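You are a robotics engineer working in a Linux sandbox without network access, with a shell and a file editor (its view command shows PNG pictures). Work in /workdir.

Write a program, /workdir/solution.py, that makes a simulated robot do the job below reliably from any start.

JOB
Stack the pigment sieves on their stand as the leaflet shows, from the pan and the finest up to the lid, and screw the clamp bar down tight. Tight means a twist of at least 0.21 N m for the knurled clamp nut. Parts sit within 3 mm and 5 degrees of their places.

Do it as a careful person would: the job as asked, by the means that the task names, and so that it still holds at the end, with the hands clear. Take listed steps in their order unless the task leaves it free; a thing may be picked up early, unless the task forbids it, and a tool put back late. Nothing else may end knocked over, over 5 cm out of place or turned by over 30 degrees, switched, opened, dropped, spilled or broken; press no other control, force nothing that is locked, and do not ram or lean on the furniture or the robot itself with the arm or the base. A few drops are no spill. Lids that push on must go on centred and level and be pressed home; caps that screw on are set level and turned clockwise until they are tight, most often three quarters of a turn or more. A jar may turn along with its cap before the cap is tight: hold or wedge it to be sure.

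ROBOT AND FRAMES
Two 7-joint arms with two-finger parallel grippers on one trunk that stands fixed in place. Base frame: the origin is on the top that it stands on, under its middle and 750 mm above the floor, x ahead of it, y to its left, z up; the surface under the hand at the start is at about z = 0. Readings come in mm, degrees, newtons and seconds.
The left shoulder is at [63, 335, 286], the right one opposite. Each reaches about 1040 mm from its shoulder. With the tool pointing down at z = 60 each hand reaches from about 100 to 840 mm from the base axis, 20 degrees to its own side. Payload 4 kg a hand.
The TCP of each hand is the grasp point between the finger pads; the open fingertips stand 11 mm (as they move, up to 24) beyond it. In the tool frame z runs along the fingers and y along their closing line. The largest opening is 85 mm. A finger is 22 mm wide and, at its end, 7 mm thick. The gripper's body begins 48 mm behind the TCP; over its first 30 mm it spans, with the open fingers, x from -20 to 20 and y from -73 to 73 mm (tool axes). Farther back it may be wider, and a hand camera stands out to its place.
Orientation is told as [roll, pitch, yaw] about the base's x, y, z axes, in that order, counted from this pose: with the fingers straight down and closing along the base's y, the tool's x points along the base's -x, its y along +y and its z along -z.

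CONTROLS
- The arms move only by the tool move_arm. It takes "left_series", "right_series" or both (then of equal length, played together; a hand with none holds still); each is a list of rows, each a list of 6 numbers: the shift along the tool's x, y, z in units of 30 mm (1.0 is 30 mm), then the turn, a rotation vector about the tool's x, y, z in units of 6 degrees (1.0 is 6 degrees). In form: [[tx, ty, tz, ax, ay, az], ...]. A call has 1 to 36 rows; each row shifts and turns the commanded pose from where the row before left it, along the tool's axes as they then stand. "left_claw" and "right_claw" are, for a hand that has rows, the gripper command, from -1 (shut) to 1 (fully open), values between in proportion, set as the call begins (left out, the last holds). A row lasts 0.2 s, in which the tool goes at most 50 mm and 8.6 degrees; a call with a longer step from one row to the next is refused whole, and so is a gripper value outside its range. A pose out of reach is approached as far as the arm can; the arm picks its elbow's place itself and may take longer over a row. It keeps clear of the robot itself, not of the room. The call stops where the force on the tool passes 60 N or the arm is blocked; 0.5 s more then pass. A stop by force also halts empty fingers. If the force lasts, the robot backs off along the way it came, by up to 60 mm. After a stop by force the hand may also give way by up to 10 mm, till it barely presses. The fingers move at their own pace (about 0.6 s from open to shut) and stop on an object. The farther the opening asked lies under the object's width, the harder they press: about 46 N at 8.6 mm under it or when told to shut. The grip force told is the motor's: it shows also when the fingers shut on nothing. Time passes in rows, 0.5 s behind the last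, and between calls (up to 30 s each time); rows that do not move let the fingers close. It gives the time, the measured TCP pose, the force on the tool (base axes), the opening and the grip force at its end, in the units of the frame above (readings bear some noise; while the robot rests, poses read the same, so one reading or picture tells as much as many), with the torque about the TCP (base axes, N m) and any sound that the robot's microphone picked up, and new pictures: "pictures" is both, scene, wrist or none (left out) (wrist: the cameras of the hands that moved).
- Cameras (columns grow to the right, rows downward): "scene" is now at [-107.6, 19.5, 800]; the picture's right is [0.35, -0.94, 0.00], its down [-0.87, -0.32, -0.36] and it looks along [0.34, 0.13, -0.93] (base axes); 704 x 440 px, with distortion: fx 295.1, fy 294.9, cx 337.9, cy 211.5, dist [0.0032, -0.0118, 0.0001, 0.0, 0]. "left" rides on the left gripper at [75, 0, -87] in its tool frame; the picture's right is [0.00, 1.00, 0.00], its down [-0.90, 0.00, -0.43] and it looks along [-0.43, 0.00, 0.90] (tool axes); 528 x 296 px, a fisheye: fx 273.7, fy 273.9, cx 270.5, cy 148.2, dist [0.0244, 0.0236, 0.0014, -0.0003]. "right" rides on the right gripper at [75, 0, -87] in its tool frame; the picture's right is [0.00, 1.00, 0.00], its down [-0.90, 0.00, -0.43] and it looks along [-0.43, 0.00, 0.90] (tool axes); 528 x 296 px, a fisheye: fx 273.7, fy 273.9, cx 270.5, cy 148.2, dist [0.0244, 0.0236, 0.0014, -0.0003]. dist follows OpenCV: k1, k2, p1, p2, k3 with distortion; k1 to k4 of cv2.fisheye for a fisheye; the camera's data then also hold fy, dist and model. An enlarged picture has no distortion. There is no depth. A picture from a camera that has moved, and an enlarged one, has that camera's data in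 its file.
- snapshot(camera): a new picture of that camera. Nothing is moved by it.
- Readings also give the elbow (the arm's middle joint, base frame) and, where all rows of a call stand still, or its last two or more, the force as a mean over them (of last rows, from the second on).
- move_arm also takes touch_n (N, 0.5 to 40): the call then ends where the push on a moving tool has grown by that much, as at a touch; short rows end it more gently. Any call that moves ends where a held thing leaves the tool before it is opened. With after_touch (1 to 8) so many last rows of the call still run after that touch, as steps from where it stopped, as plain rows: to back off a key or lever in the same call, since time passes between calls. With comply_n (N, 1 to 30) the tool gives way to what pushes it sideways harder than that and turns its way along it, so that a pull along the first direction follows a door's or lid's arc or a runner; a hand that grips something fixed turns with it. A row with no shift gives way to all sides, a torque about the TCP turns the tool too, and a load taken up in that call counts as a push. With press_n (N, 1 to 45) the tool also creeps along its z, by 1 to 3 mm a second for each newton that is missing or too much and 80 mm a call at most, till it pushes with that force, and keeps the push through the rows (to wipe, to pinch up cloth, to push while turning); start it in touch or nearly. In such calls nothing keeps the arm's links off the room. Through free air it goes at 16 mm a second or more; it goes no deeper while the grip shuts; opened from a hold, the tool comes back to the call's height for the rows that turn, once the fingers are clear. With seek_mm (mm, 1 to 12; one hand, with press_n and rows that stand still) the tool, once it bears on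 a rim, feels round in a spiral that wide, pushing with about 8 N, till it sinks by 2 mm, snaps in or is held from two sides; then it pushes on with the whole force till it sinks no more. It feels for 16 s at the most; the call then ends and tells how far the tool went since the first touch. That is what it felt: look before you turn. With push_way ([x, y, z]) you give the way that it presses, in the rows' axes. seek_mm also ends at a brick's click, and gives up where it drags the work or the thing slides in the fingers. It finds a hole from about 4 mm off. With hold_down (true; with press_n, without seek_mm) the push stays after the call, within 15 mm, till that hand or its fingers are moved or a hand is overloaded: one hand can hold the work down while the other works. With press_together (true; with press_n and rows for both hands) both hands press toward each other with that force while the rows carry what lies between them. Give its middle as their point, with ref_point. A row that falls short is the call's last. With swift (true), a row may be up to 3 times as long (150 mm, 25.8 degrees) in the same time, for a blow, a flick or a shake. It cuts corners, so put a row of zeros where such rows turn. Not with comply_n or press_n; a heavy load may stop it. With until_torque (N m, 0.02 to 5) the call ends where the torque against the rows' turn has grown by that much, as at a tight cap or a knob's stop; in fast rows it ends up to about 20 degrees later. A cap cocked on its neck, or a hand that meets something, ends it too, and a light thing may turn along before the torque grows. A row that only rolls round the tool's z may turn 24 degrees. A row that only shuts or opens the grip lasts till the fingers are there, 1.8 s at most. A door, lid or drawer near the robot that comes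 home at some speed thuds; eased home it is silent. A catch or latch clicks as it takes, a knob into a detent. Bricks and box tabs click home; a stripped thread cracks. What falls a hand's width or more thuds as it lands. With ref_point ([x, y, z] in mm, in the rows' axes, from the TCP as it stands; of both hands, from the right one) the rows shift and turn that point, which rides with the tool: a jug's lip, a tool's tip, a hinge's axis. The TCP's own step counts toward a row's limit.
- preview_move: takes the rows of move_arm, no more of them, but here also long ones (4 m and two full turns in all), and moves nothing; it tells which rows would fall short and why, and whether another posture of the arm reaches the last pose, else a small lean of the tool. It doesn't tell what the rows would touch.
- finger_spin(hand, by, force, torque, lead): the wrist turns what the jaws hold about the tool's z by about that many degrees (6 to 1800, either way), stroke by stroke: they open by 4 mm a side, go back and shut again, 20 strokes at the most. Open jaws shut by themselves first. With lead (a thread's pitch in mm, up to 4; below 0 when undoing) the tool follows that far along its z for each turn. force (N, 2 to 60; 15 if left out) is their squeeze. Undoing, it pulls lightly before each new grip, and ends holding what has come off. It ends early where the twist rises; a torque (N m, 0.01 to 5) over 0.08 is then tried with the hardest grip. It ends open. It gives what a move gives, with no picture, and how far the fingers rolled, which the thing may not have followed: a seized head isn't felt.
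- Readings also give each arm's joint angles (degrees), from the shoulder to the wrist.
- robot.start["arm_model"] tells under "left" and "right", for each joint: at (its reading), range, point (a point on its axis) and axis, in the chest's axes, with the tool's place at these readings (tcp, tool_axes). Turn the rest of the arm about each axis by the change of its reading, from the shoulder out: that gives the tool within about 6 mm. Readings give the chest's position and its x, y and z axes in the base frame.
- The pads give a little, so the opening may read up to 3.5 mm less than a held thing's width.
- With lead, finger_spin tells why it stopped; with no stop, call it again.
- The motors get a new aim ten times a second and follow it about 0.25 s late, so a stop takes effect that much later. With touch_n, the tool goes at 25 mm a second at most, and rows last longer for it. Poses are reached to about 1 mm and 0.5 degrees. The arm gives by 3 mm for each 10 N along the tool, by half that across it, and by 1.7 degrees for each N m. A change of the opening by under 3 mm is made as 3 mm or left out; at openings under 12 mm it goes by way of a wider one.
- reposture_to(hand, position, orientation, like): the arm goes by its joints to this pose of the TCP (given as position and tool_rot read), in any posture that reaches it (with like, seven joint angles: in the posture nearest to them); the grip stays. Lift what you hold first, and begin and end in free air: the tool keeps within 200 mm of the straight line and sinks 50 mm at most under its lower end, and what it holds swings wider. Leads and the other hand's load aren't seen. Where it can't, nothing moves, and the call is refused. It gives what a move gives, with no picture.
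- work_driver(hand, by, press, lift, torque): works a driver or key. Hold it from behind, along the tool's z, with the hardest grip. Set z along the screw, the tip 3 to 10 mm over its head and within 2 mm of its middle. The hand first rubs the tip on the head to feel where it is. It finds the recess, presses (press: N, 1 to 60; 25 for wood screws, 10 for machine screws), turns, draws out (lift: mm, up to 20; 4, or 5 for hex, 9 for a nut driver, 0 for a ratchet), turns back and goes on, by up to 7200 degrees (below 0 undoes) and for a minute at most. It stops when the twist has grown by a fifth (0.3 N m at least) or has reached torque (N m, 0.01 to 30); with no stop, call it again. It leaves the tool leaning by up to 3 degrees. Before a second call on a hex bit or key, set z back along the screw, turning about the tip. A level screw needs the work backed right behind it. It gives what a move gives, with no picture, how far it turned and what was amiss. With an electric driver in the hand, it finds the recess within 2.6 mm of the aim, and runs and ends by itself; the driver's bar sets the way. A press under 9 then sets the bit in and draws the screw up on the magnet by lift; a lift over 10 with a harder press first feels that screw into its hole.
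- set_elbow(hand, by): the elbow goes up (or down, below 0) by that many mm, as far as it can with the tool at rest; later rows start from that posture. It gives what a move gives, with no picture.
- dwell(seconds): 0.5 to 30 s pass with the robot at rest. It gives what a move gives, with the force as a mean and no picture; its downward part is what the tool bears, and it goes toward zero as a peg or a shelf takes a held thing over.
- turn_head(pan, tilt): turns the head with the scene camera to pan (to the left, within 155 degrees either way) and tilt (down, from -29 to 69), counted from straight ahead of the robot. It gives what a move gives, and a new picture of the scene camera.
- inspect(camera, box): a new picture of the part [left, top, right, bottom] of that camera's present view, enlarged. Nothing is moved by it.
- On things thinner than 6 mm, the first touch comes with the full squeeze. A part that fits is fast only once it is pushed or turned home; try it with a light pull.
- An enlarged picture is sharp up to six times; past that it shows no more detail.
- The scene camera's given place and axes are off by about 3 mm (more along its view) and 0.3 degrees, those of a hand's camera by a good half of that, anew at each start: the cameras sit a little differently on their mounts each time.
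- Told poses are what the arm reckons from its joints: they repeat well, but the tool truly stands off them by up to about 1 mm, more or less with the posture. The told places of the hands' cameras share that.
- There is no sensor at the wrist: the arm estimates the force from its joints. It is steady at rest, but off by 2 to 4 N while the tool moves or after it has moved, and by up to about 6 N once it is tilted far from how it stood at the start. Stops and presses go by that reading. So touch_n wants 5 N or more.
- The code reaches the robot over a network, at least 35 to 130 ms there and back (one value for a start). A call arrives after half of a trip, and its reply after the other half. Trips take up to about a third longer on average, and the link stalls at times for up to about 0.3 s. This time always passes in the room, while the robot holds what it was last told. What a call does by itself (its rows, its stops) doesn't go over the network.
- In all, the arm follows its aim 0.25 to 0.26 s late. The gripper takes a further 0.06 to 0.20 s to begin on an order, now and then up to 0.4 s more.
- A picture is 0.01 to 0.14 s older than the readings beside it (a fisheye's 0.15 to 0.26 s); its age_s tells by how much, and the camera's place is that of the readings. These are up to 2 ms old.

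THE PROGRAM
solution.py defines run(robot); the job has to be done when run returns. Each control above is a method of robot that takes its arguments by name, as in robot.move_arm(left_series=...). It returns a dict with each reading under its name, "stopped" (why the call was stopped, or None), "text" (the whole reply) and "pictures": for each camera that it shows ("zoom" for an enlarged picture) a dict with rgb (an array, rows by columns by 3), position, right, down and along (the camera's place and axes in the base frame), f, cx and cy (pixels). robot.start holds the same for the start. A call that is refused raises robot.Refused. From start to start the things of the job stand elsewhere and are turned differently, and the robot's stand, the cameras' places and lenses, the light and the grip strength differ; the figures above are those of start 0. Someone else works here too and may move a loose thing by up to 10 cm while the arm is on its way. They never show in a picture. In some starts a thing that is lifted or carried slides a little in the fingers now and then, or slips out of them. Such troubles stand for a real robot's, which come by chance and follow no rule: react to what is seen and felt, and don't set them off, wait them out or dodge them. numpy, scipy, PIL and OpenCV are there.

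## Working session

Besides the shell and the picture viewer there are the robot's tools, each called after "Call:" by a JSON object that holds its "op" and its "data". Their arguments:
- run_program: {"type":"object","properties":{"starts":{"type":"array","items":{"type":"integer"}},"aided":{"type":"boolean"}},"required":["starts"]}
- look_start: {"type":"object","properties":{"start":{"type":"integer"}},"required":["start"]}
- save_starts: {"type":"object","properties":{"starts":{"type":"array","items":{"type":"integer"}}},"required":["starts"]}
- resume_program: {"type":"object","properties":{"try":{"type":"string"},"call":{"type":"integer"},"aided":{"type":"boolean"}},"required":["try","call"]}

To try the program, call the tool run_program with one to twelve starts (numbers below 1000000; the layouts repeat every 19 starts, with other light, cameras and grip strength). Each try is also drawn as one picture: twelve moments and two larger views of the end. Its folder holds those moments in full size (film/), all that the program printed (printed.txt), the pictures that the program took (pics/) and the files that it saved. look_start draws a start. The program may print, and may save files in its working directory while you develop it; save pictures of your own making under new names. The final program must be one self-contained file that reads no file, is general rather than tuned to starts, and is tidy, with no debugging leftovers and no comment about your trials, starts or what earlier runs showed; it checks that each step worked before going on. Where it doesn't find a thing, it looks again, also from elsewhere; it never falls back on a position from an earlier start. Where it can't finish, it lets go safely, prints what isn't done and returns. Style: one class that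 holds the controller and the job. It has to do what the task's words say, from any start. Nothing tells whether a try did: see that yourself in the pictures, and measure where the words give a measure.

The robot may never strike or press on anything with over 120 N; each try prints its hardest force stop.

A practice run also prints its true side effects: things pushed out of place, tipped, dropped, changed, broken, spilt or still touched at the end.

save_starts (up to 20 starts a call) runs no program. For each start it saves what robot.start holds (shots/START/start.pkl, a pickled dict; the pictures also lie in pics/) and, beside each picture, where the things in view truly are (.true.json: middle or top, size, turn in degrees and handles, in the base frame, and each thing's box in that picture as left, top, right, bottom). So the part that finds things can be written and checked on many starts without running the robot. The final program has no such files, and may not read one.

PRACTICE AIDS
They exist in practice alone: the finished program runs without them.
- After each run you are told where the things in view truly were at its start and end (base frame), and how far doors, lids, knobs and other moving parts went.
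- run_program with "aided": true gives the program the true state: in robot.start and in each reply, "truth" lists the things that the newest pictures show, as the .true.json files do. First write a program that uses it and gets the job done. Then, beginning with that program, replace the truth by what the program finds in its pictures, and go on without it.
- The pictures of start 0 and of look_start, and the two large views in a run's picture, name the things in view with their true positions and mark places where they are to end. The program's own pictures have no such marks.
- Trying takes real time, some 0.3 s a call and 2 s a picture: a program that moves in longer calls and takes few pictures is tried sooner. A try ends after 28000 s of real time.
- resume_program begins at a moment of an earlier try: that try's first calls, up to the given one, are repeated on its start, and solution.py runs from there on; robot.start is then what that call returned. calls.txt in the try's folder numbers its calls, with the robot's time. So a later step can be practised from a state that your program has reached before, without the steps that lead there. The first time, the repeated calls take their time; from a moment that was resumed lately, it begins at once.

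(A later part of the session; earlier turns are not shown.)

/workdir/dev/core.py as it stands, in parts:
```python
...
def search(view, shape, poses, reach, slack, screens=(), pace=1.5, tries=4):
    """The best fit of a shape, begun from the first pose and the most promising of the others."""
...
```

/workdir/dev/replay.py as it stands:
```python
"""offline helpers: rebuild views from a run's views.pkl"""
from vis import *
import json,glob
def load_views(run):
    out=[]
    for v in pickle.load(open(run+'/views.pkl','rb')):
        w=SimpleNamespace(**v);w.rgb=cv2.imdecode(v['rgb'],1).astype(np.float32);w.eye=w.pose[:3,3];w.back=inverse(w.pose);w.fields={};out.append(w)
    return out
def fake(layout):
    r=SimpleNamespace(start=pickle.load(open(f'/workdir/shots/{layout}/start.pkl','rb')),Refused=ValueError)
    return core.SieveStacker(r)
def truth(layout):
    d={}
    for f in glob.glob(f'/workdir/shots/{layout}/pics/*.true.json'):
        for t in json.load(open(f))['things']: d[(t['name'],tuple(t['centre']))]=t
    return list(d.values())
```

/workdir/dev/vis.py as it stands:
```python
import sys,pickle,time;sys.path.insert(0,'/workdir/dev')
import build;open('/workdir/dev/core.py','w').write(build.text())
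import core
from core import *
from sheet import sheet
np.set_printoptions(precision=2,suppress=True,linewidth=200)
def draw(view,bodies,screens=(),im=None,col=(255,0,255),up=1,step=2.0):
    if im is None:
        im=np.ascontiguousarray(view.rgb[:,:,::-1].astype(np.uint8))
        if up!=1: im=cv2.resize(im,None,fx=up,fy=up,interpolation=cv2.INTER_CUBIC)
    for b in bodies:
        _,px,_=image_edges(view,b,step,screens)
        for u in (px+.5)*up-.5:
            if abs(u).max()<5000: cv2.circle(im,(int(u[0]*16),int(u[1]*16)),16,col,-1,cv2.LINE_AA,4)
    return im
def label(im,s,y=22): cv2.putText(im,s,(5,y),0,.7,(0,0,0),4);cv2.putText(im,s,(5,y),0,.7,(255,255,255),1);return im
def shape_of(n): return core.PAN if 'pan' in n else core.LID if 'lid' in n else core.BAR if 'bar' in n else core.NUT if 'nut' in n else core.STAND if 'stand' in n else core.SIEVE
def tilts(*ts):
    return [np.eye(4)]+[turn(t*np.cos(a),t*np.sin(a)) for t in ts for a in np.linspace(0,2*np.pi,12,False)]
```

```bash
cd /workdir && python3 dev/brief.py runs/021* | cut -c1-700; cat > dev/fk.py <<'X'
import pickle,re,sys,numpy as np
from scipy.spatial.transform import Rotation as R
S=pickle.load(open('/workdir/shots/18/start.pkl','rb'))
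def fk(h,q):
    m=S['arm_model'][h];T=np.eye(4);pts=[]
    for p,a,q0,qq in zip(m['point'],m['axis'],m['at'],q):
        pts.append(T[:3,:3]@p+T[:3,3]+(0,0,286))
        r=R.from_rotvec(np.radians(qq-q0)*np.array(a)).as_matrix();M=np.eye(4);M[:3,:3]=r;M[:3,3]=p-r@p;T=T@M
    return np.array(pts)
if __name__=='__main__':
  for f in sys.argv[2:]:
    for l in open(f+'/trace.txt'):
        m=re.search(r' ([lr]) \[[^\]]*\] lean.*J \[([^\]]*)\]',l)
        if m:
            P=fk({'l':'left','r':'right'}[m.group(1)],eval(m.group(2)))
            if abs(P[:,1]).max()>float(sys.argv[1]): print(f[-12:],l[:100].strip(),'elbow',P[3].round(),'wrist',P[5].round())
X
python3 dev/fk.py 560 runs/021* runs/020*
```

```text
021_start20 p f-1 DEV flipped pan 131 DEV reposture p f-1 DEV flipped blue  129 DEV reposture p f-0 DEV flipped green 95 p f-1 DEV flipped yello 128 DEV reposture p f-1 short noway short short DEV flipped orang 131 noway DEV reposture p p p f0 STOP(stopped in row 4 (left hand): the arm was blocked; the c) short DEV flipped red 1 129 DEV reposture p DEV noflip p f0 short noway noway noway noway DEV noplace DOWN f12 p p p p DEV noflip DEV reposture || 437.9 real 528 s cpu 91 s | an, blue 45 um sieve, green 63 um sieve, yellow 90 um sieve, orange 125 um sieve, red 180 um sieve, lid, clamp bar, first clamp nut, second clamp nut.
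021_start23 p f-1 DEV flipped pan 132 p p f0 short short DEV flipped blue  129 p noway f0 DEV flipped green 93 p f0 STOP(stopped in row 23 (right hand): the arm was blocked (upp) short noway STOP(stopped in row 4 (right hand): the arm was blocked (uppe) short STOP(stopped in row 2 (right hand): the arm was blocked (uppe) short DEV flipped yello 131 p f0 STOP(stopped in row 22 (right hand): the arm was blocked (upp) short noway STOP(stopped in row 2 (right hand): the arm was blocked (uppe) short DEV flipped orang 130 p DEV reposture noway f0 noway short short DEV flipped red 1 128 p p f-0 DEV flipped lid 131 p f0 DEV flipped first 133 noway DEV reposture p p p p DEV noflip || 516.5 real 612 s
021_start26 p f-0 DEV flipped pan 131 STOP(stopped in row 5 (right hand): the arm was blocked; the ) short noway p STOP(stopped in row 2 (right hand): the arm was blocked (uppe) short noway STOP(stopped in row 3 (right hand): the arm was blocked; the ) short DEV reposture f1 noway DEV flipped blue  130 p f0 DEV flipped green 93 p f-1 DEV flipped yello 131 p f0 STOP(stopped in row 13 (right hand): the arm was blocked; the) short noway STOP(stopped in row 3 (right hand): the arm was blocked (uppe) short noway STOP(stopped in row 3 (right hand): the arm was blocked; the ) short noway STOP(stopped in row 3 (right hand): the arm was blocked; the ) short noway STOP(stopped in row 3 (right hand): t
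/021_start20 274.9   travel r [ 466.  -435.   122.9] lean 41 tw -104 gap 70.5 J [-56, 38, -18, 114, -44, 46, -70 elbow [ 199. -547.  619.] wrist [ 353. -606.  351.]
/021_start20 281.1   feel left [-0.6 -0.9 -1.1] r [ 504.2 -380.5   44.6] lean 42 tw -108 gap 70.5 J [-50, 50, -2 elbow [ 262. -580.  558.] wrist [ 399. -565.  276.]
/021_start20 376.6   travel l [347.6 399.5 103.2] lean 55 tw 30 gap 40.1 J [-31, 52, 11, 98, -28, 87, -9] (0.0s) elbow [342. 506. 544.] wrist [447. 631. 275.]
/021_start20 425.0   travel r [ 324.4 -386.5  107.8] lean 49 tw -74 gap 44.1 J [-19, 50, 57, 132, -60, 89, -5] ( elbow [ 365. -444.  552.] wrist [ 231. -601.  316.]
/021_start23 147.9  travel l [412.9 370.2  97.8] lean 76 tw -116 gap 53.5 J [-82, 70, -35, 119, -44, 48, 159] (0 elbow [108. 721. 433.] wrist [260. 632. 173.]
/021_start23 149.2  move short of [413.7 371.1  38.8] l [414.9 368.1  49.5] lean 76 tw -115 gap 53.5 J [-83, 80, elbow [104. 741. 363.] wrist [268. 629. 119.]
/021_start23 152.6  move short of [391.1 410.3  61.8] l [389.  412.6  50.9] lean 76 tw -122 gap 70.7 J [-88, 77, elbow [ 68. 739. 384.] wrist [234. 672. 126.]
/021_start23 238.7   move short of [ 412.7 -270.4  130. ] r [ 412.3 -255.7  130.5] lean 74 tw 97 gap 53.2 J [-70 elbow [ 184. -689.  467.] wrist [ 273. -519.  218.]
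/021_start23 238.7  travel FAILED to [ 412.7 -270.4  106.9] r [ 412.3 -255.7  130.5] lean 74 tw 97 gap 53.2 J [- elbow [ 184. -689.  467.] wrist [ 273. -519.  218.]
/021_start23 240.2  travel r [ 421. -274.   96.] lean 76 tw 117 gap 53.2 J [-59, 68, -29, 114, -45, 56, 160] (0. elbow [ 255. -667.  447.] wrist [ 366. -570.  169.]
/021_start23 242.4  move short of [ 420.6 -273.4   36.9] r [ 422.3 -273.4   44.8] lean 75 tw 118 gap 53.2 J [-59 elbow [ 264. -681.  398.] wrist [ 372. -572.  124.]
/021_start23 244.5  move short of [ 412.8 -321.7   56.4] r [ 420.9 -279.8   45. ] lean 75 tw 119 gap 70.0 J [-61 elbow [ 252. -690.  391.] wrist [ 365. -577.  120.]
/021_start23 282.4   move short of [ 300.2 -272.6  130. ] r [ 300.4 -273.3  128.7] lean 74 tw 129 gap 53.5 J [-7 elbow [ 161. -682.  493.] wrist [ 253. -569.  214.]
/021_start23 282.4  travel FAILED to [ 300.2 -272.6  106.5] r [ 300.4 -273.3  128.7] lean 74 tw 129 gap 53.5 J [ elbow [ 161. -682.  493.] wrist [ 253. -569.  214.]
/021_start23 283.9  travel r [ 308.2 -272.9   95.2] lean 76 tw 138 gap 53.5 J [-61, 68, -31, 115, -22, 62, 153] elbow [ 243. -673.  447.] wrist [ 360. -571.  174.]
/021_start23 289.3  move short of [ 316.7 -319.4  118.6] r [ 316.5 -319.2   52.7] lean 76 tw 142 gap 70.3 J [-60 elbow [ 256. -681.  412.] wrist [ 369. -618.  125.]
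/021_start23 333.7  travel l [380.8 374.8  99.8] lean 76 tw -131 gap 53.2 J [-67, 66, -22, 106, -34, 72, 157] (0 elbow [204. 685. 459.] wrist [327. 670. 170.]
/021_start23 335.3  move short of [381.2 375.5  39.5] l [380.9 372.4  48.8] lean 75 tw -130 gap 53.2 J [-65, 72, elbow [224. 694. 418.] wrist [330. 662. 124.]
/021_start23 338.6  move short of [372.7 420.2  62.3] l [372.7 423.5  51.8] lean 76 tw -136 gap 70.0 J [-69, 72, elbow [198. 705. 418.] wrist [320. 722. 129.]
/021_start26 123.2   move short of [ 365.9 -428.   150. ] r [ 365.8 -429.1  152.3] lean 1 tw 40 gap 85.1 J [-71, elbow [ 136. -585.  612.] wrist [ 364. -425.  465.]
/021_start26 123.2  travel FAILED to [ 365.9 -428.   150. ] r [ 365.8 -429.1  152.3] lean 1 tw 40 gap 85.1 J [-7 elbow [ 136. -585.  612.] wrist [ 364. -425.  465.]
/021_start26 125.2     move short of [ 510. -430.  390.] r [ 373.6 -432.3  168.8] lean 2 tw 38 gap 85.1 J [-71, elbow [ 133. -574.  622.] wrist [ 369. -424.  479.]
/021_start26 125.2    travel FAILED to [ 510. -430.  390.] r [ 373.6 -432.3  168.8] lean 2 tw 38 gap 85.1 J [-71 elbow [ 133. -574.  622.] wrist [ 369. -424.  479.]
/021_start26 126.4    move short of [ 373.6 -432.3  340. ] r [ 373.6 -432.6  211.9] lean 2 tw 38 gap 85.1 J [-75 elbow [ 117. -590.  613.] wrist [ 368. -425.  518.]
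/021_start26 149.7   travel l [317.9 490.5 104.3] lean 55 tw 24 gap 70.3 J [-45, 53, 11, 92, -24, 91, -7] (0.0s) elbow [294. 572. 538.] wrist [382. 735. 284.]
/021_start26 156.2   feel left [1.  0.4 0.6] l [301.4 414.   48. ] lean 55 tw 28 gap 70.3 J [-42, 56, 8, 106, -2 elbow [316. 568. 521.] wrist [364. 659. 223.]
/021_start26 159.3  travel FAILED to [365. -20. 118.] l [301.7 414.5 108.3] lean 55 tw 28 gap 52.9 J [-42, 48, 9 elbow [289. 544. 567.] wrist [363. 665. 286.]
/021_start26 258.3  travel l [332.6 471.8  96.6] lean 76 tw -133 gap 53.5 J [-96, 70, -33, 108, -25, 65, 149] (0 elbow [ 12. 721. 433.] wrist [181. 732. 168.]
/021_start26 300.2   move short of [ 273.6 -174.2  130. ] r [ 353.1 -169.1  130.1] lean 63 tw 26 gap 53.5 J [-44 elbow [ 315. -587.  500.] wrist [ 453. -426.  268.]
/021_start26 300.2  travel FAILED to [ 273.6 -174.2  106.3] r [ 353.1 -169.1  130.1] lean 63 tw 26 gap 53.5 J [- elbow [ 315. -587.  500.] wrist [ 453. -426.  268.]
/021_start26 302.3   move short of [ 321.7 -170.7  130. ] r [ 351.2 -167.6  132.5] lean 62 tw 34 gap 53.5 J [-43 elbow [ 314. -577.  513.] wrist [ 454. -419.  280.]
/021_start26 302.3  travel FAILED to [ 321.7 -170.7   96.3] r [ 351.2 -167.6  132.5] lean 62 tw 34 gap 53.5 J [- elbow [ 314. -577.  513.] wrist [ 454. -419.  280.]
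/021_start26 304.2   move short of [ 313.3 -133.8  106.3] r [ 348.6 -165.9  130.9] lean 62 tw 39 gap 53.5 J [-43 elbow [ 314. -577.  513.] wrist [ 450. -417.  279.]
/021_start26 304.2  travel FAILED to [ 313.3 -133.8  106.3] r [ 348.6 -165.9  130.9] lean 62 tw 39 gap 53.5 J [- elbow [ 314. -577.  513.] wrist [ 450. -417.  279.]
/021_start26 305.4   move short of [ 273.3 -134.2   96.3] r [ 343.2 -163.2  128.9] lean 62 tw 44 gap 53.5 J [-44 elbow [ 315. -587.  500.] wrist [ 444. -417.  269.]
/021_start26 305.4  travel FAILED to [ 273.3 -134.2   96.3] r [ 343.2 -163.2  128.9] lean 62 tw 44 gap 53.5 J [- elbow [ 315. -587.  500.] wrist [ 444. -417.  269.]
/021_start26 306.6   move short of [ 281.7 -171.    96.3] r [ 339.2 -162.5  129.3] lean 61 tw 50 gap 53.5 J [-44 elbow [ 312. -584.  507.] wrist [ 445. -410.  281.]
/021_start26 306.6  travel FAILED to [ 281.7 -171.    96.3] r [ 339.2 -162.5  129.3] lean 61 tw 50 gap 53.5 J [- elbow [ 312. -584.  507.] wrist [ 445. -410.  281.]
/021_start26 324.0    move short of [519.9 444.9 104.2] l [520.1 445.2 114.1] lean 53 tw 20 gap 70.3 J [-33, 76, elbow [398. 557. 391.] wrist [691. 624. 298.]
/021_start26 324.0   travel FAILED to [519.9 444.9 104.2] l [520.1 445.2 114.1] lean 53 tw 20 gap 70.3 J [-33, 7 elbow [398. 557. 391.] wrist [691. 624. 298.]
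/021_start26 325.5   travel l [500.4 459.  104.6] lean 55 tw 29 gap 70.3 J [-42, 72, -30, 50, -4, 106, -41] (0.0 elbow [353. 602. 419.] wrist [627. 679. 286.]
/021_start26 332.2   feel left [-0.1 -0.6  0.3] l [465.6 390.4  46.9] lean 55 tw 33 gap 70.3 J [-43, 71, -32, 70 elbow [346. 605. 426.] wrist [590. 611. 228.]
/021_start26 341.5  travel l [366.9 386.9 109.6] lean 76 tw -113 gap 53.5 J [-120, 99, -68, 137, 42, 20, 75] (0. elbow [-156.  686.  226.] wrist [137. 580. 189.]
/020_start40 312.1   travel r [ 506.7 -423.2  133.8] lean 26 tw -66 gap 40.3 J [-18, 38, 16, 93, -35, 67, -43] ( elbow [ 306. -416.  617.] wrist [ 499. -563.  417.]
/020_start56 133.5   travel l [242.7 470.9 131.3] lean 27 tw 33 gap 70.3 J [-28, 26, 38, 125, -29, 63, -2] (0.0s elbow [223. 424. 662.] wrist [245. 610. 410.]
/020_start56 139.7   feel left [-0.1 -1.4  0.4] l [245.2 426.3  42.5] lean 28 tw 38 gap 70.3 J [-31, 39, 30, 135 elbow [286. 473. 611.] wrist [242. 570. 315.]
```

View /workdir/runs/021_start23/film.png

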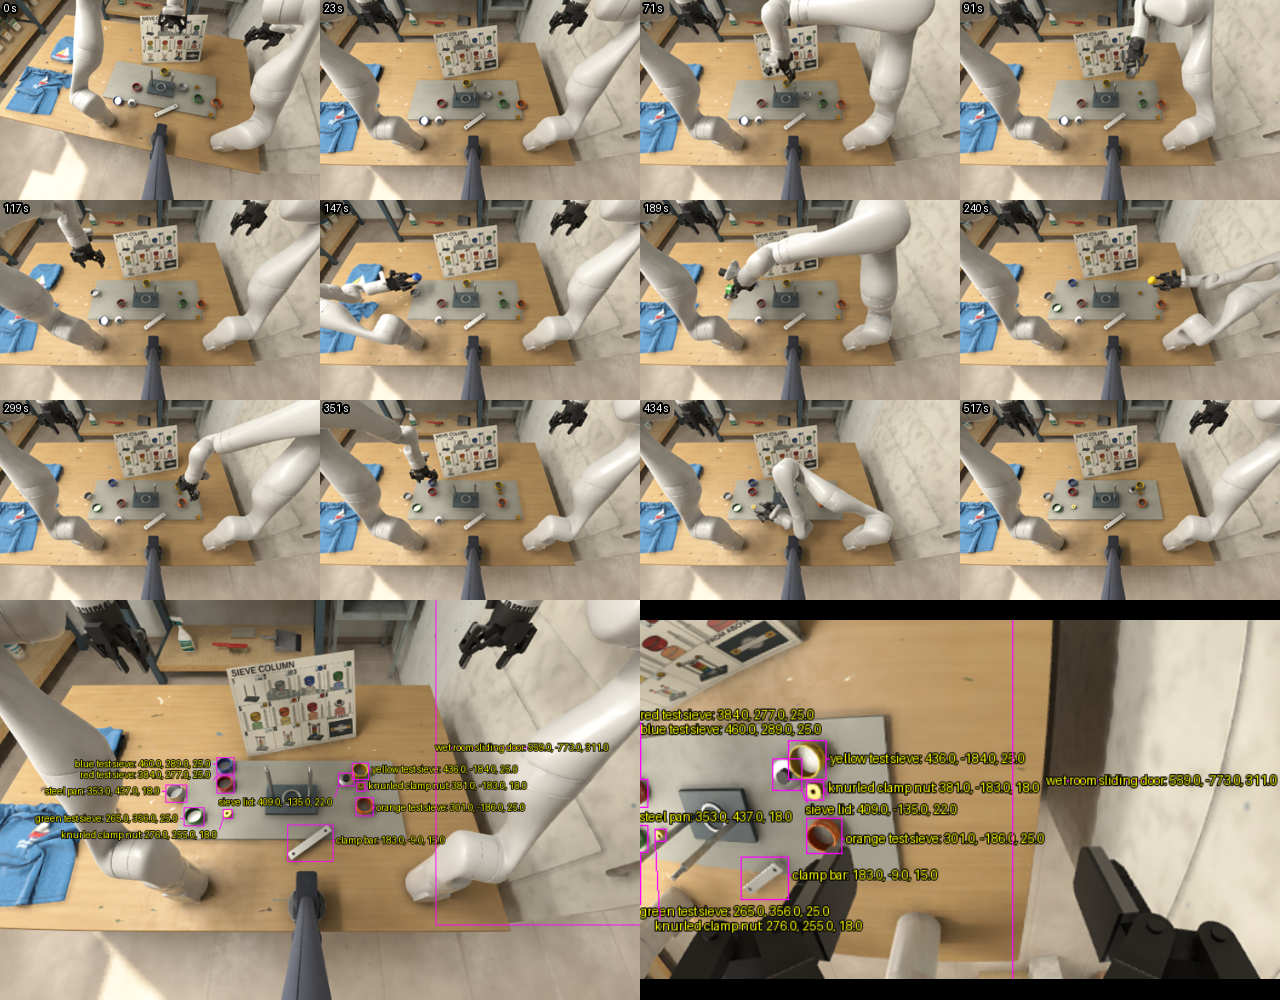

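```bash
cd /workdir/dev && python3 - <<'X'
from replay import *
import fk,re
for l in range(19):
    t=truth(l);s=[x['centre'] for x in t if x['name']=='sieve stand'][0]
    print(l,s[:2],[(x['name'][:14],x['centre'],x.get('size')) for x in t if not any(k in x['name'] for k in ('sieve','pan','clamp'))])
for f in sorted(glob.glob('../runs/0[12][90]_*')):
    out={'l':[],'r':[]}
    for l in open(f+'/trace.txt'):
        m=re.search(r' ([lr]) \[[^\]]*\] lean.*J \[([^\]]*)\]',l)
        if m: P=fk.fk({'l':'left','r':'right'}[m.group(1)],eval(m.group(2)));out[m.group(1)].append(abs(P[[3,5],1]))
    if out['l']: print(f,{k:np.max(v,0).round() for k,v in out.items()})
X
grep -h "blocked" ../runs/021_start26/trace.txt | head -3 | cut -c1-300
```

```text
0 [330.0, 50.0] [('wet room slidi', [559.0, -773.0, 311.0], None)]
1 [330.0, -50.0] [('wet room slidi', [559.0, -873.0, 311.0], None)]
2 [520.0, 0.0] []
3 [330.0, 150.0] []
4 [330.0, 50.0] [('wet room slidi', [559.0, -773.0, 311.0], None)]
5 [520.0, 0.0] []
6 [520.0, 0.0] []
7 [330.0, 150.0] []
8 [330.0, 150.0] [('wet room slidi', [560.0, -673.0, 311.0], None)]
9 [520.0, 0.0] []
10 [520.0, -100.0] []
11 [520.0, 100.0] []
12 [520.0, -50.0] []
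13 [280.0, 100.0] [('wet room slidi', [509.0, -723.0, 311.0], None)]
14 [330.0, 50.0] []
15 [520.0, -50.0] []
16 [330.0, -50.0] [('wet room slidi', [559.0, -873.0, 311.0], None)]
17 [520.0, -50.0] [('wet room slidi', [290.0, 773.0, 311.0], None)]
18 [330.0, 50.0] []
 123.2    send stopped: stopped in row 5 (right hand): the arm was blocked; the commanded pose is now the measured one F [0.0, 1.1, 0.0] (0.0s)
 125.2      send stopped: stopped in row 2 (right hand): the arm was blocked (upper arm on something outside); the commanded pose is now the measured one F [-0.2, -0.4, 0.4] (0.0s)
 126.4     send stopped: stopped in row 3 (right hand): the arm was blocked; the commanded pose is now the measured one F [0.1, 0.9, 0.3] (0.0s)Traceback (most recent call last):
  File "<stdin>", line 8, in <module>
FileNotFoundError: [Errno 2] No such file or directory: '../runs/010_start19/trace.txt'
```

```bash
cd /workdir/dev && python3 - <<'X'
from replay import *
import fk,re
for f in sorted(glob.glob('../runs/019_*')+glob.glob('../runs/020_*')):
    out={'l':[],'r':[]}
    for l in open(f+'/trace.txt'):
        m=re.search(r' ([lr]) \[[^\]]*\] lean.*J \[([^\]]*)\]',l)
        if m: P=fk.fk({'l':'left','r':'right'}[m.group(1)],eval(m.group(2)));out[m.group(1)].append(abs(P[[3,5],1]))
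    if out['l']: print(f,{k:np.max(v,0).round() for k,v in out.items()})
X
awk '$1>95 && $1<135' ../runs/021_start26/trace.txt | cut -c1-170 | grep -v fit#
```

```text
../runs/019_start40 {'l': array([306., 427.]), 'r': array([416., 558.])}
../runs/019_start47 {'l': array([427., 422.]), 'r': array([339., 424.])}
../runs/019_start55 {'l': array([453., 485.]), 'r': array([420., 604.])}
../runs/019_start56 {'l': array([445., 610.]), 'r': array([495., 422.])}
../runs/020_start19 {'l': array([354., 437.]), 'r': array([377., 436.])}
../runs/020_start40 {'l': array([370., 435.]), 'r': array([416., 563.])}
../runs/020_start47 {'l': array([364., 433.]), 'r': array([364., 433.])}
../runs/020_start56 {'l': array([473., 610.]), 'r': array([391., 435.])}
  97.4  travel r [404.3 -28.1 118. ] lean 76 tw -82 gap 52.9 J [89, 59, 10, 132, -79, -69, -12] (0.0s)
 102.7  DEV flipped pan 131
 102.7  at [428.6 -28.9  65. ]
 106.8  travel r [428.4 -28.7 295.9] lean 0 tw -10 gap 85.1 J [13, 29, -43, 78, -160, -80, 154] (0.0s)
 106.8  identify pan [366, -428, 38, 140] (7.9s)
 118.3  travel r [ 366.7 -429.4  151.7] lean 0 tw -43 gap 85.1 J [-39, 17, -26, 122, -169, -43, 126] (0.0s)
 121.2  travel r [ 366.5 -428.2  149.9] lean 0 tw 17 gap 85.1 J [-65, 29, -64, 121, -145, -50, 160] (0.0s)
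 123.2    send stopped: stopped in row 5 (right hand): the arm was blocked; the commanded pose is now the measured one F [0.0, 1.1, 0.0] (0.0s)
 123.2   move short of [ 365.9 -428.   150. ] r [ 365.8 -429.1  152.3] lean 1 tw 40 gap 85.1 J [-71, 40, -81, 121, -132, -61, 168] (0.0s)
 123.2  travel FAILED to [ 365.9 -428.   150. ] r [ 365.8 -429.1  152.3] lean 1 tw 40 gap 85.1 J [-71, 40, -81, 121, -132, -61, 168] (0.0s)
 123.2  > pick blue 45 um sieve
 125.2      send stopped: stopped in row 2 (right hand): the arm was blocked (upper arm on something outside); the commanded pose is now the measured one F [-0.2, -0.4, 0
 125.2     move short of [ 510. -430.  390.] r [ 373.6 -432.3  168.8] lean 2 tw 38 gap 85.1 J [-71, 38, -81, 119, -135, -62, 170] (0.0s)
 125.2    travel FAILED to [ 510. -430.  390.] r [ 373.6 -432.3  168.8] lean 2 tw 38 gap 85.1 J [-71, 38, -81, 119, -135, -62, 170] (0.0s)
 126.4     send stopped: stopped in row 3 (right hand): the arm was blocked; the commanded pose is now the measured one F [0.1, 0.9, 0.3] (0.0s)
 126.4    move short of [ 373.6 -432.3  340. ] r [ 373.6 -432.6  211.9] lean 2 tw 38 gap 85.1 J [-75, 40, -91, 115, -136, -72, 169] (0.0s)
 126.4     move_arm None ['the right upper arm leant on something, up to 26 N', 'hardest press of base, trunk or arm so far: 47 N', 'stops so far: 3']
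 130.7      move_arm None ['hardest press of base, trunk or arm so far: 47 N', 'stops so far: 3']
 134.3    DEV reposture
 134.3    from [-48.7, 39.7, -83.0, 64.4, -139.1, -105.1, 160.6]
 134.3    to [-11.0, 20.5, 2.8, 65.7, -1.0, 93.8, 13.5] [510.6, -430.6, 390.7]
```

```bash
cd /workdir && for s in 20 23 26; do echo == $s; awk '/DEV flipped/{print; n=0} /identify/{print} /sight/{ if (n<3) print; n++}' runs/021_start$s/trace.txt | cut -c1-110 | sed 's/  */ /g' | tail -n +3 | awk '{printf "%s;", $0} /identify/{print ""}' | sed 's/ sight//g; s/tilt//g; s/fit#/#/g' | cut -c1-420; done
```

```text
== 20
 77.7 #9 0.79 [ 441. -120.4 28.1]  0.6; 102.0 DEV flipped pan 131; 115.7 identify pan [474, 256, 36, 163] (6.3s);
 123.7 #11 0.69 [473.4 256.3 29.6]  165.5; 126.9 #12 0.68 [475.2 253.7 33.5]  177.2; 130.0 #13 0.56 [473.5 250.2 29.6]  164.2; 158.8 DEV flipped blue 129; 168.6 identify blue 4 [395, -285, 34, 159] (0.6s);
 172.5 #17 0.70 [ 395.2 -283.6 30.7]  176.9; 175.7 #18 0.74 [ 395.3 -283.2 31.9]  176.4; 178.8 #19 0.74 [ 395.1 -282.6 31.8]  176.8; 207.4 DEV flipped green 95; 215.7 identify green None (0.6s);
 220.2 #23 0.81 [451.2 46.4 24.7]  0.4; 222.0 #24 0.79 [451.3 46.3 25.1]  0.3; 244.9 DEV flipped yello 128; 256.9 identify yellow [227, -442, 14, 0] (1.9s);
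 262.9 #26 0.80 [ 227.3 -441.8 15.7]  0.4; 265.9 #27 0.79 [ 227.4 -442. 15.8]  0.5; 269.2 #28 0.83 [ 227.6 -442. 15.9]  0.5; 305.5 DEV flipped orang 131; 321.6 identify orange None (0.0s);
 325.0 #32 0.79 [209.5 76.8 25.2]  0.3; 326.8 #33 0.00 [203.5 82.8 25.2]  0.3; 330.6 #34 0.01 [201.3 63. 26. ]  13.1; 332.0 identify red 18 [277, 118, 25, 0] (0.4s);
 358.5 DEV flipped red 1 129; 369.9 identify red 18 None (1.0s);
 376.6 #38 0.02 [330.6 287.9 30.2]  27.1; 378.2 identify lid None (0.2s);
 384.3 #39 0.81 [ 373.6 -389.3 19.1]  0.3; 386.1 #40 0.82 [ 373.4 -388.9 18.7]  0.2; 417.9 identify second [358, -304, 20, 15] (0.5s);
 419.7 identify second [358, -304, 20, 15] (0.5s);
 430.8 identify second [358, -304, 20, 15] (0.5s);
 437.9 identify pan [479, 263, 26, 2]; blue 4 [395, -275, 25, 0]; green [392, 192, 26, 177]; yellow [226, -4;
== 23
 79.9 #9 0.69 [354.6 -88.6 26.7]  0.6; 103.3 DEV flipped pan 132; 111.0 identify pan [532, 203, 35, 95] (5.7s);
 119.5 #11 0.57 [543.8 182.6 25.6]  82.4; 122.7 #12 0.16 [530.4 185.1 37.8]  61.1; 125.9 #13 0.66 [545.5 199. 29.4]  72.9; 153.8 DEV flipped blue 129; 157.6 identify blue 4 [459, 287, 31, 166] (0.6s);
 161.0 #18 0.71 [458.6 288.6 30.5]  176.3; 164.2 #19 0.72 [459. 288.6 30.4]  177.0; 167.2 #20 0.86 [459.2 288.6 25.5]  0.9; 196.2 DEV flipped green 93; 204.8 identify green [263, 356, 32, 164] (0.6s);
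 208.2 #24 0.41 [265.1 356.5 27.5]  177.3; 211.2 #25 0.71 [262.2 356.5 26.1]  166.3; 214.5 #26 0.82 [265.2 356.3 25.5]  1.0; 245.7 DEV flipped yello 131; 249.8 identify yellow [432, -177, 25, 0] (1.2s);
 253.9 #30 0.79 [ 432.7 -175.9 25.7]  0.3; 257.0 #31 0.84 [ 432.1 -176.4 25.4]  0.4; 260.3 #32 0.85 [ 432.3 -176.9 25.5]  0.6; 289.3 DEV flipped orang 130; 294.7 identify orange [300, -185, 29, 177] (0.7s);
 298.8 #36 0.69 [ 300.7 -185.2 30.2]  177.6; 301.9 #37 0.67 [ 300.3 -185.3 29.8]  175.1; 305.2 #38 0.71 [ 301.1 -185.8 31.1]  177.7; 339.8 DEV flipped red 1 128; 344.0 identify red 18 [384, 276, 33, 162] (0.7s);
 347.5 #42 0.69 [383.7 277. 29.8]  176.9; 350.7 #43 0.74 [383.6 277.3 30.1]  177.0; 353.9 #44 0.75 [384.1 277.8 31. ]  178.4; 383.0 DEV flipped lid 131; 390.2 identify lid [409, -135, 22, 0] (8.0s);
 401.6 #49 0.76 [ 408.9 -134.1 20.3]  0.2; 404.7 #50 0.85 [ 408.4 -135. 21.5]  0.1; 408.0 #51 0.85 [ 408.7 -135.8 20.9]  0.7; 436.5 DEV flipped first 133; 465.3 identify first None (0.0s);
 471.1 identify second [379, -184, 20, 16] (0.7s);
 482.8 #55 0.71 [ 380.8 -182.2 18.2]  0.4; 494.5 identify second [380, -183, 20, 12] (0.7s);
 506.5 #56 0.71 [ 380.5 -182.2 18.2]  0.7; 516.5 identify pan [356, 437, 22, 4]; blue 4 [465, 291, 24, 1]; green [270, 358, 27, 177]; yellow [440, -18;
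== 26
 83.9 #9 0.75 [435.5 139.9 27.6]  0.4; 102.7 DEV flipped pan 131; 106.8 identify pan [366, -428, 38, 140] (7.9s);
 118.3 #11 0.00 [ 344.9 -432.5 38.3]  140.3; 121.2 #12 0.00 [ 352.4 -419. 38.3]  140.3; 149.7 #13 0.81 [298.9 402.3 24.5]  0.5; 174.5 DEV flipped blue 130; 182.0 identify blue 4 [415, -96, 34, 158] (0.9s);
 186.5 #16 0.84 [414.3 -95.2 25.8]  0.6; 189.7 #17 0.84 [414.2 -95.1 25.7]  0.6; 192.8 #18 0.87 [414.1 -95.2 25.7]  0.6; 215.6 DEV flipped green 93; 218.2 identify green [279, 22, 31, 168] (1.2s);
 222.3 #22 0.66 [280.9 22.3 31.4]  165.5; 225.3 #23 0.82 [280.4 22.4 25.7]  1.0; 230.6 #24 0.82 [280.1 22.4 25.7]  0.6; 263.6 DEV flipped yello 131; 267.9 identify yellow [338, 477, 30, 169] (0.7s);
 272.3 #28 0.67 [338.3 477.3 25.6]  179.9; 275.5 #29 0.81 [338.6 477.6 25.2]  179.6; 278.8 #30 0.84 [338.4 477.7 25.2]  179.5; 346.7 DEV flipped red 1 129; 351.2 identify red 18 [437, 325, 31, 167] (0.7s);
 354.6 #38 0.69 [437.5 326.8 30.3]  177.6; 357.8 #39 0.72 [437.5 327. 30.4]  177.5; 361.1 #40 0.74 [437.4 327.3 31. ]  177.1; 402.1 DEV flipped lid 130; 414.0 identify lid [357, 358, 23, 170] (5.9s);
 422.6 #44 0.00 [357.6 357.3 23.8]  174.7; 426.0 #45 0.77 [357.1 358. 20.9]  178.4; 429.1 #46 0.71 [357.8 357.5 21.3]  176.2; 459.4 DEV flipped first 132; 471.3 identify first [268, 436, 18, 0] (0.7s);
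 475.5 #50 0.10 [269.1 435.6 17.8]  0.7; 478.5 #51 0.63 [269.3 435.1 18.2]  1.2; 481.7 #52 0.67 [269.7 435.6 18.5]  0.5; 511.3 DEV flipped secon 96; 520.2 identify second [344, -39, 25, 90] (0.2s);
 523.3 #56 0.71 [346.1 -35.6 25.7]  90.0; 526.5 #57 0.80 [345.7 -35.7 25.3]  89.1; 529.5 #58 0.76 [345.7 -35.6 25.5]  90.1; 535.5 identify pan [502, -35, 26, 23]; blue 4 [413, -100, 26, 178]; green [280, 18, 26, 178]; yellow [336, ;
```

```bash
cd /workdir/dev && python3 - <<'X'
from replay import *
ims=[]
for run,ns in ((20,(11,12,17,19,26,28)),(23,(11,13,18,20,24,26,30,36,42,49)),(26,(16,22,28,30,38,44,45,46,50,51,56,57))):
    V=load_views(f'../runs/021_start{run}')
    for n in ns:
        v=[v for v in V if v.n==n][-1];im=cv2.resize(v.rgb[:,:,::-1].astype(np.uint8),(330,330))[50:280,50:280].copy();ims.append(label(im,f'{run}#{n}'))
while len(ims)%7: ims.append(ims[0]*0)
cv2.imwrite('../v/a.png',np.vstack([np.hstack(ims[i:i+7]) for i in range(0,len(ims),7)]))
X
```

```text
(no output)
```

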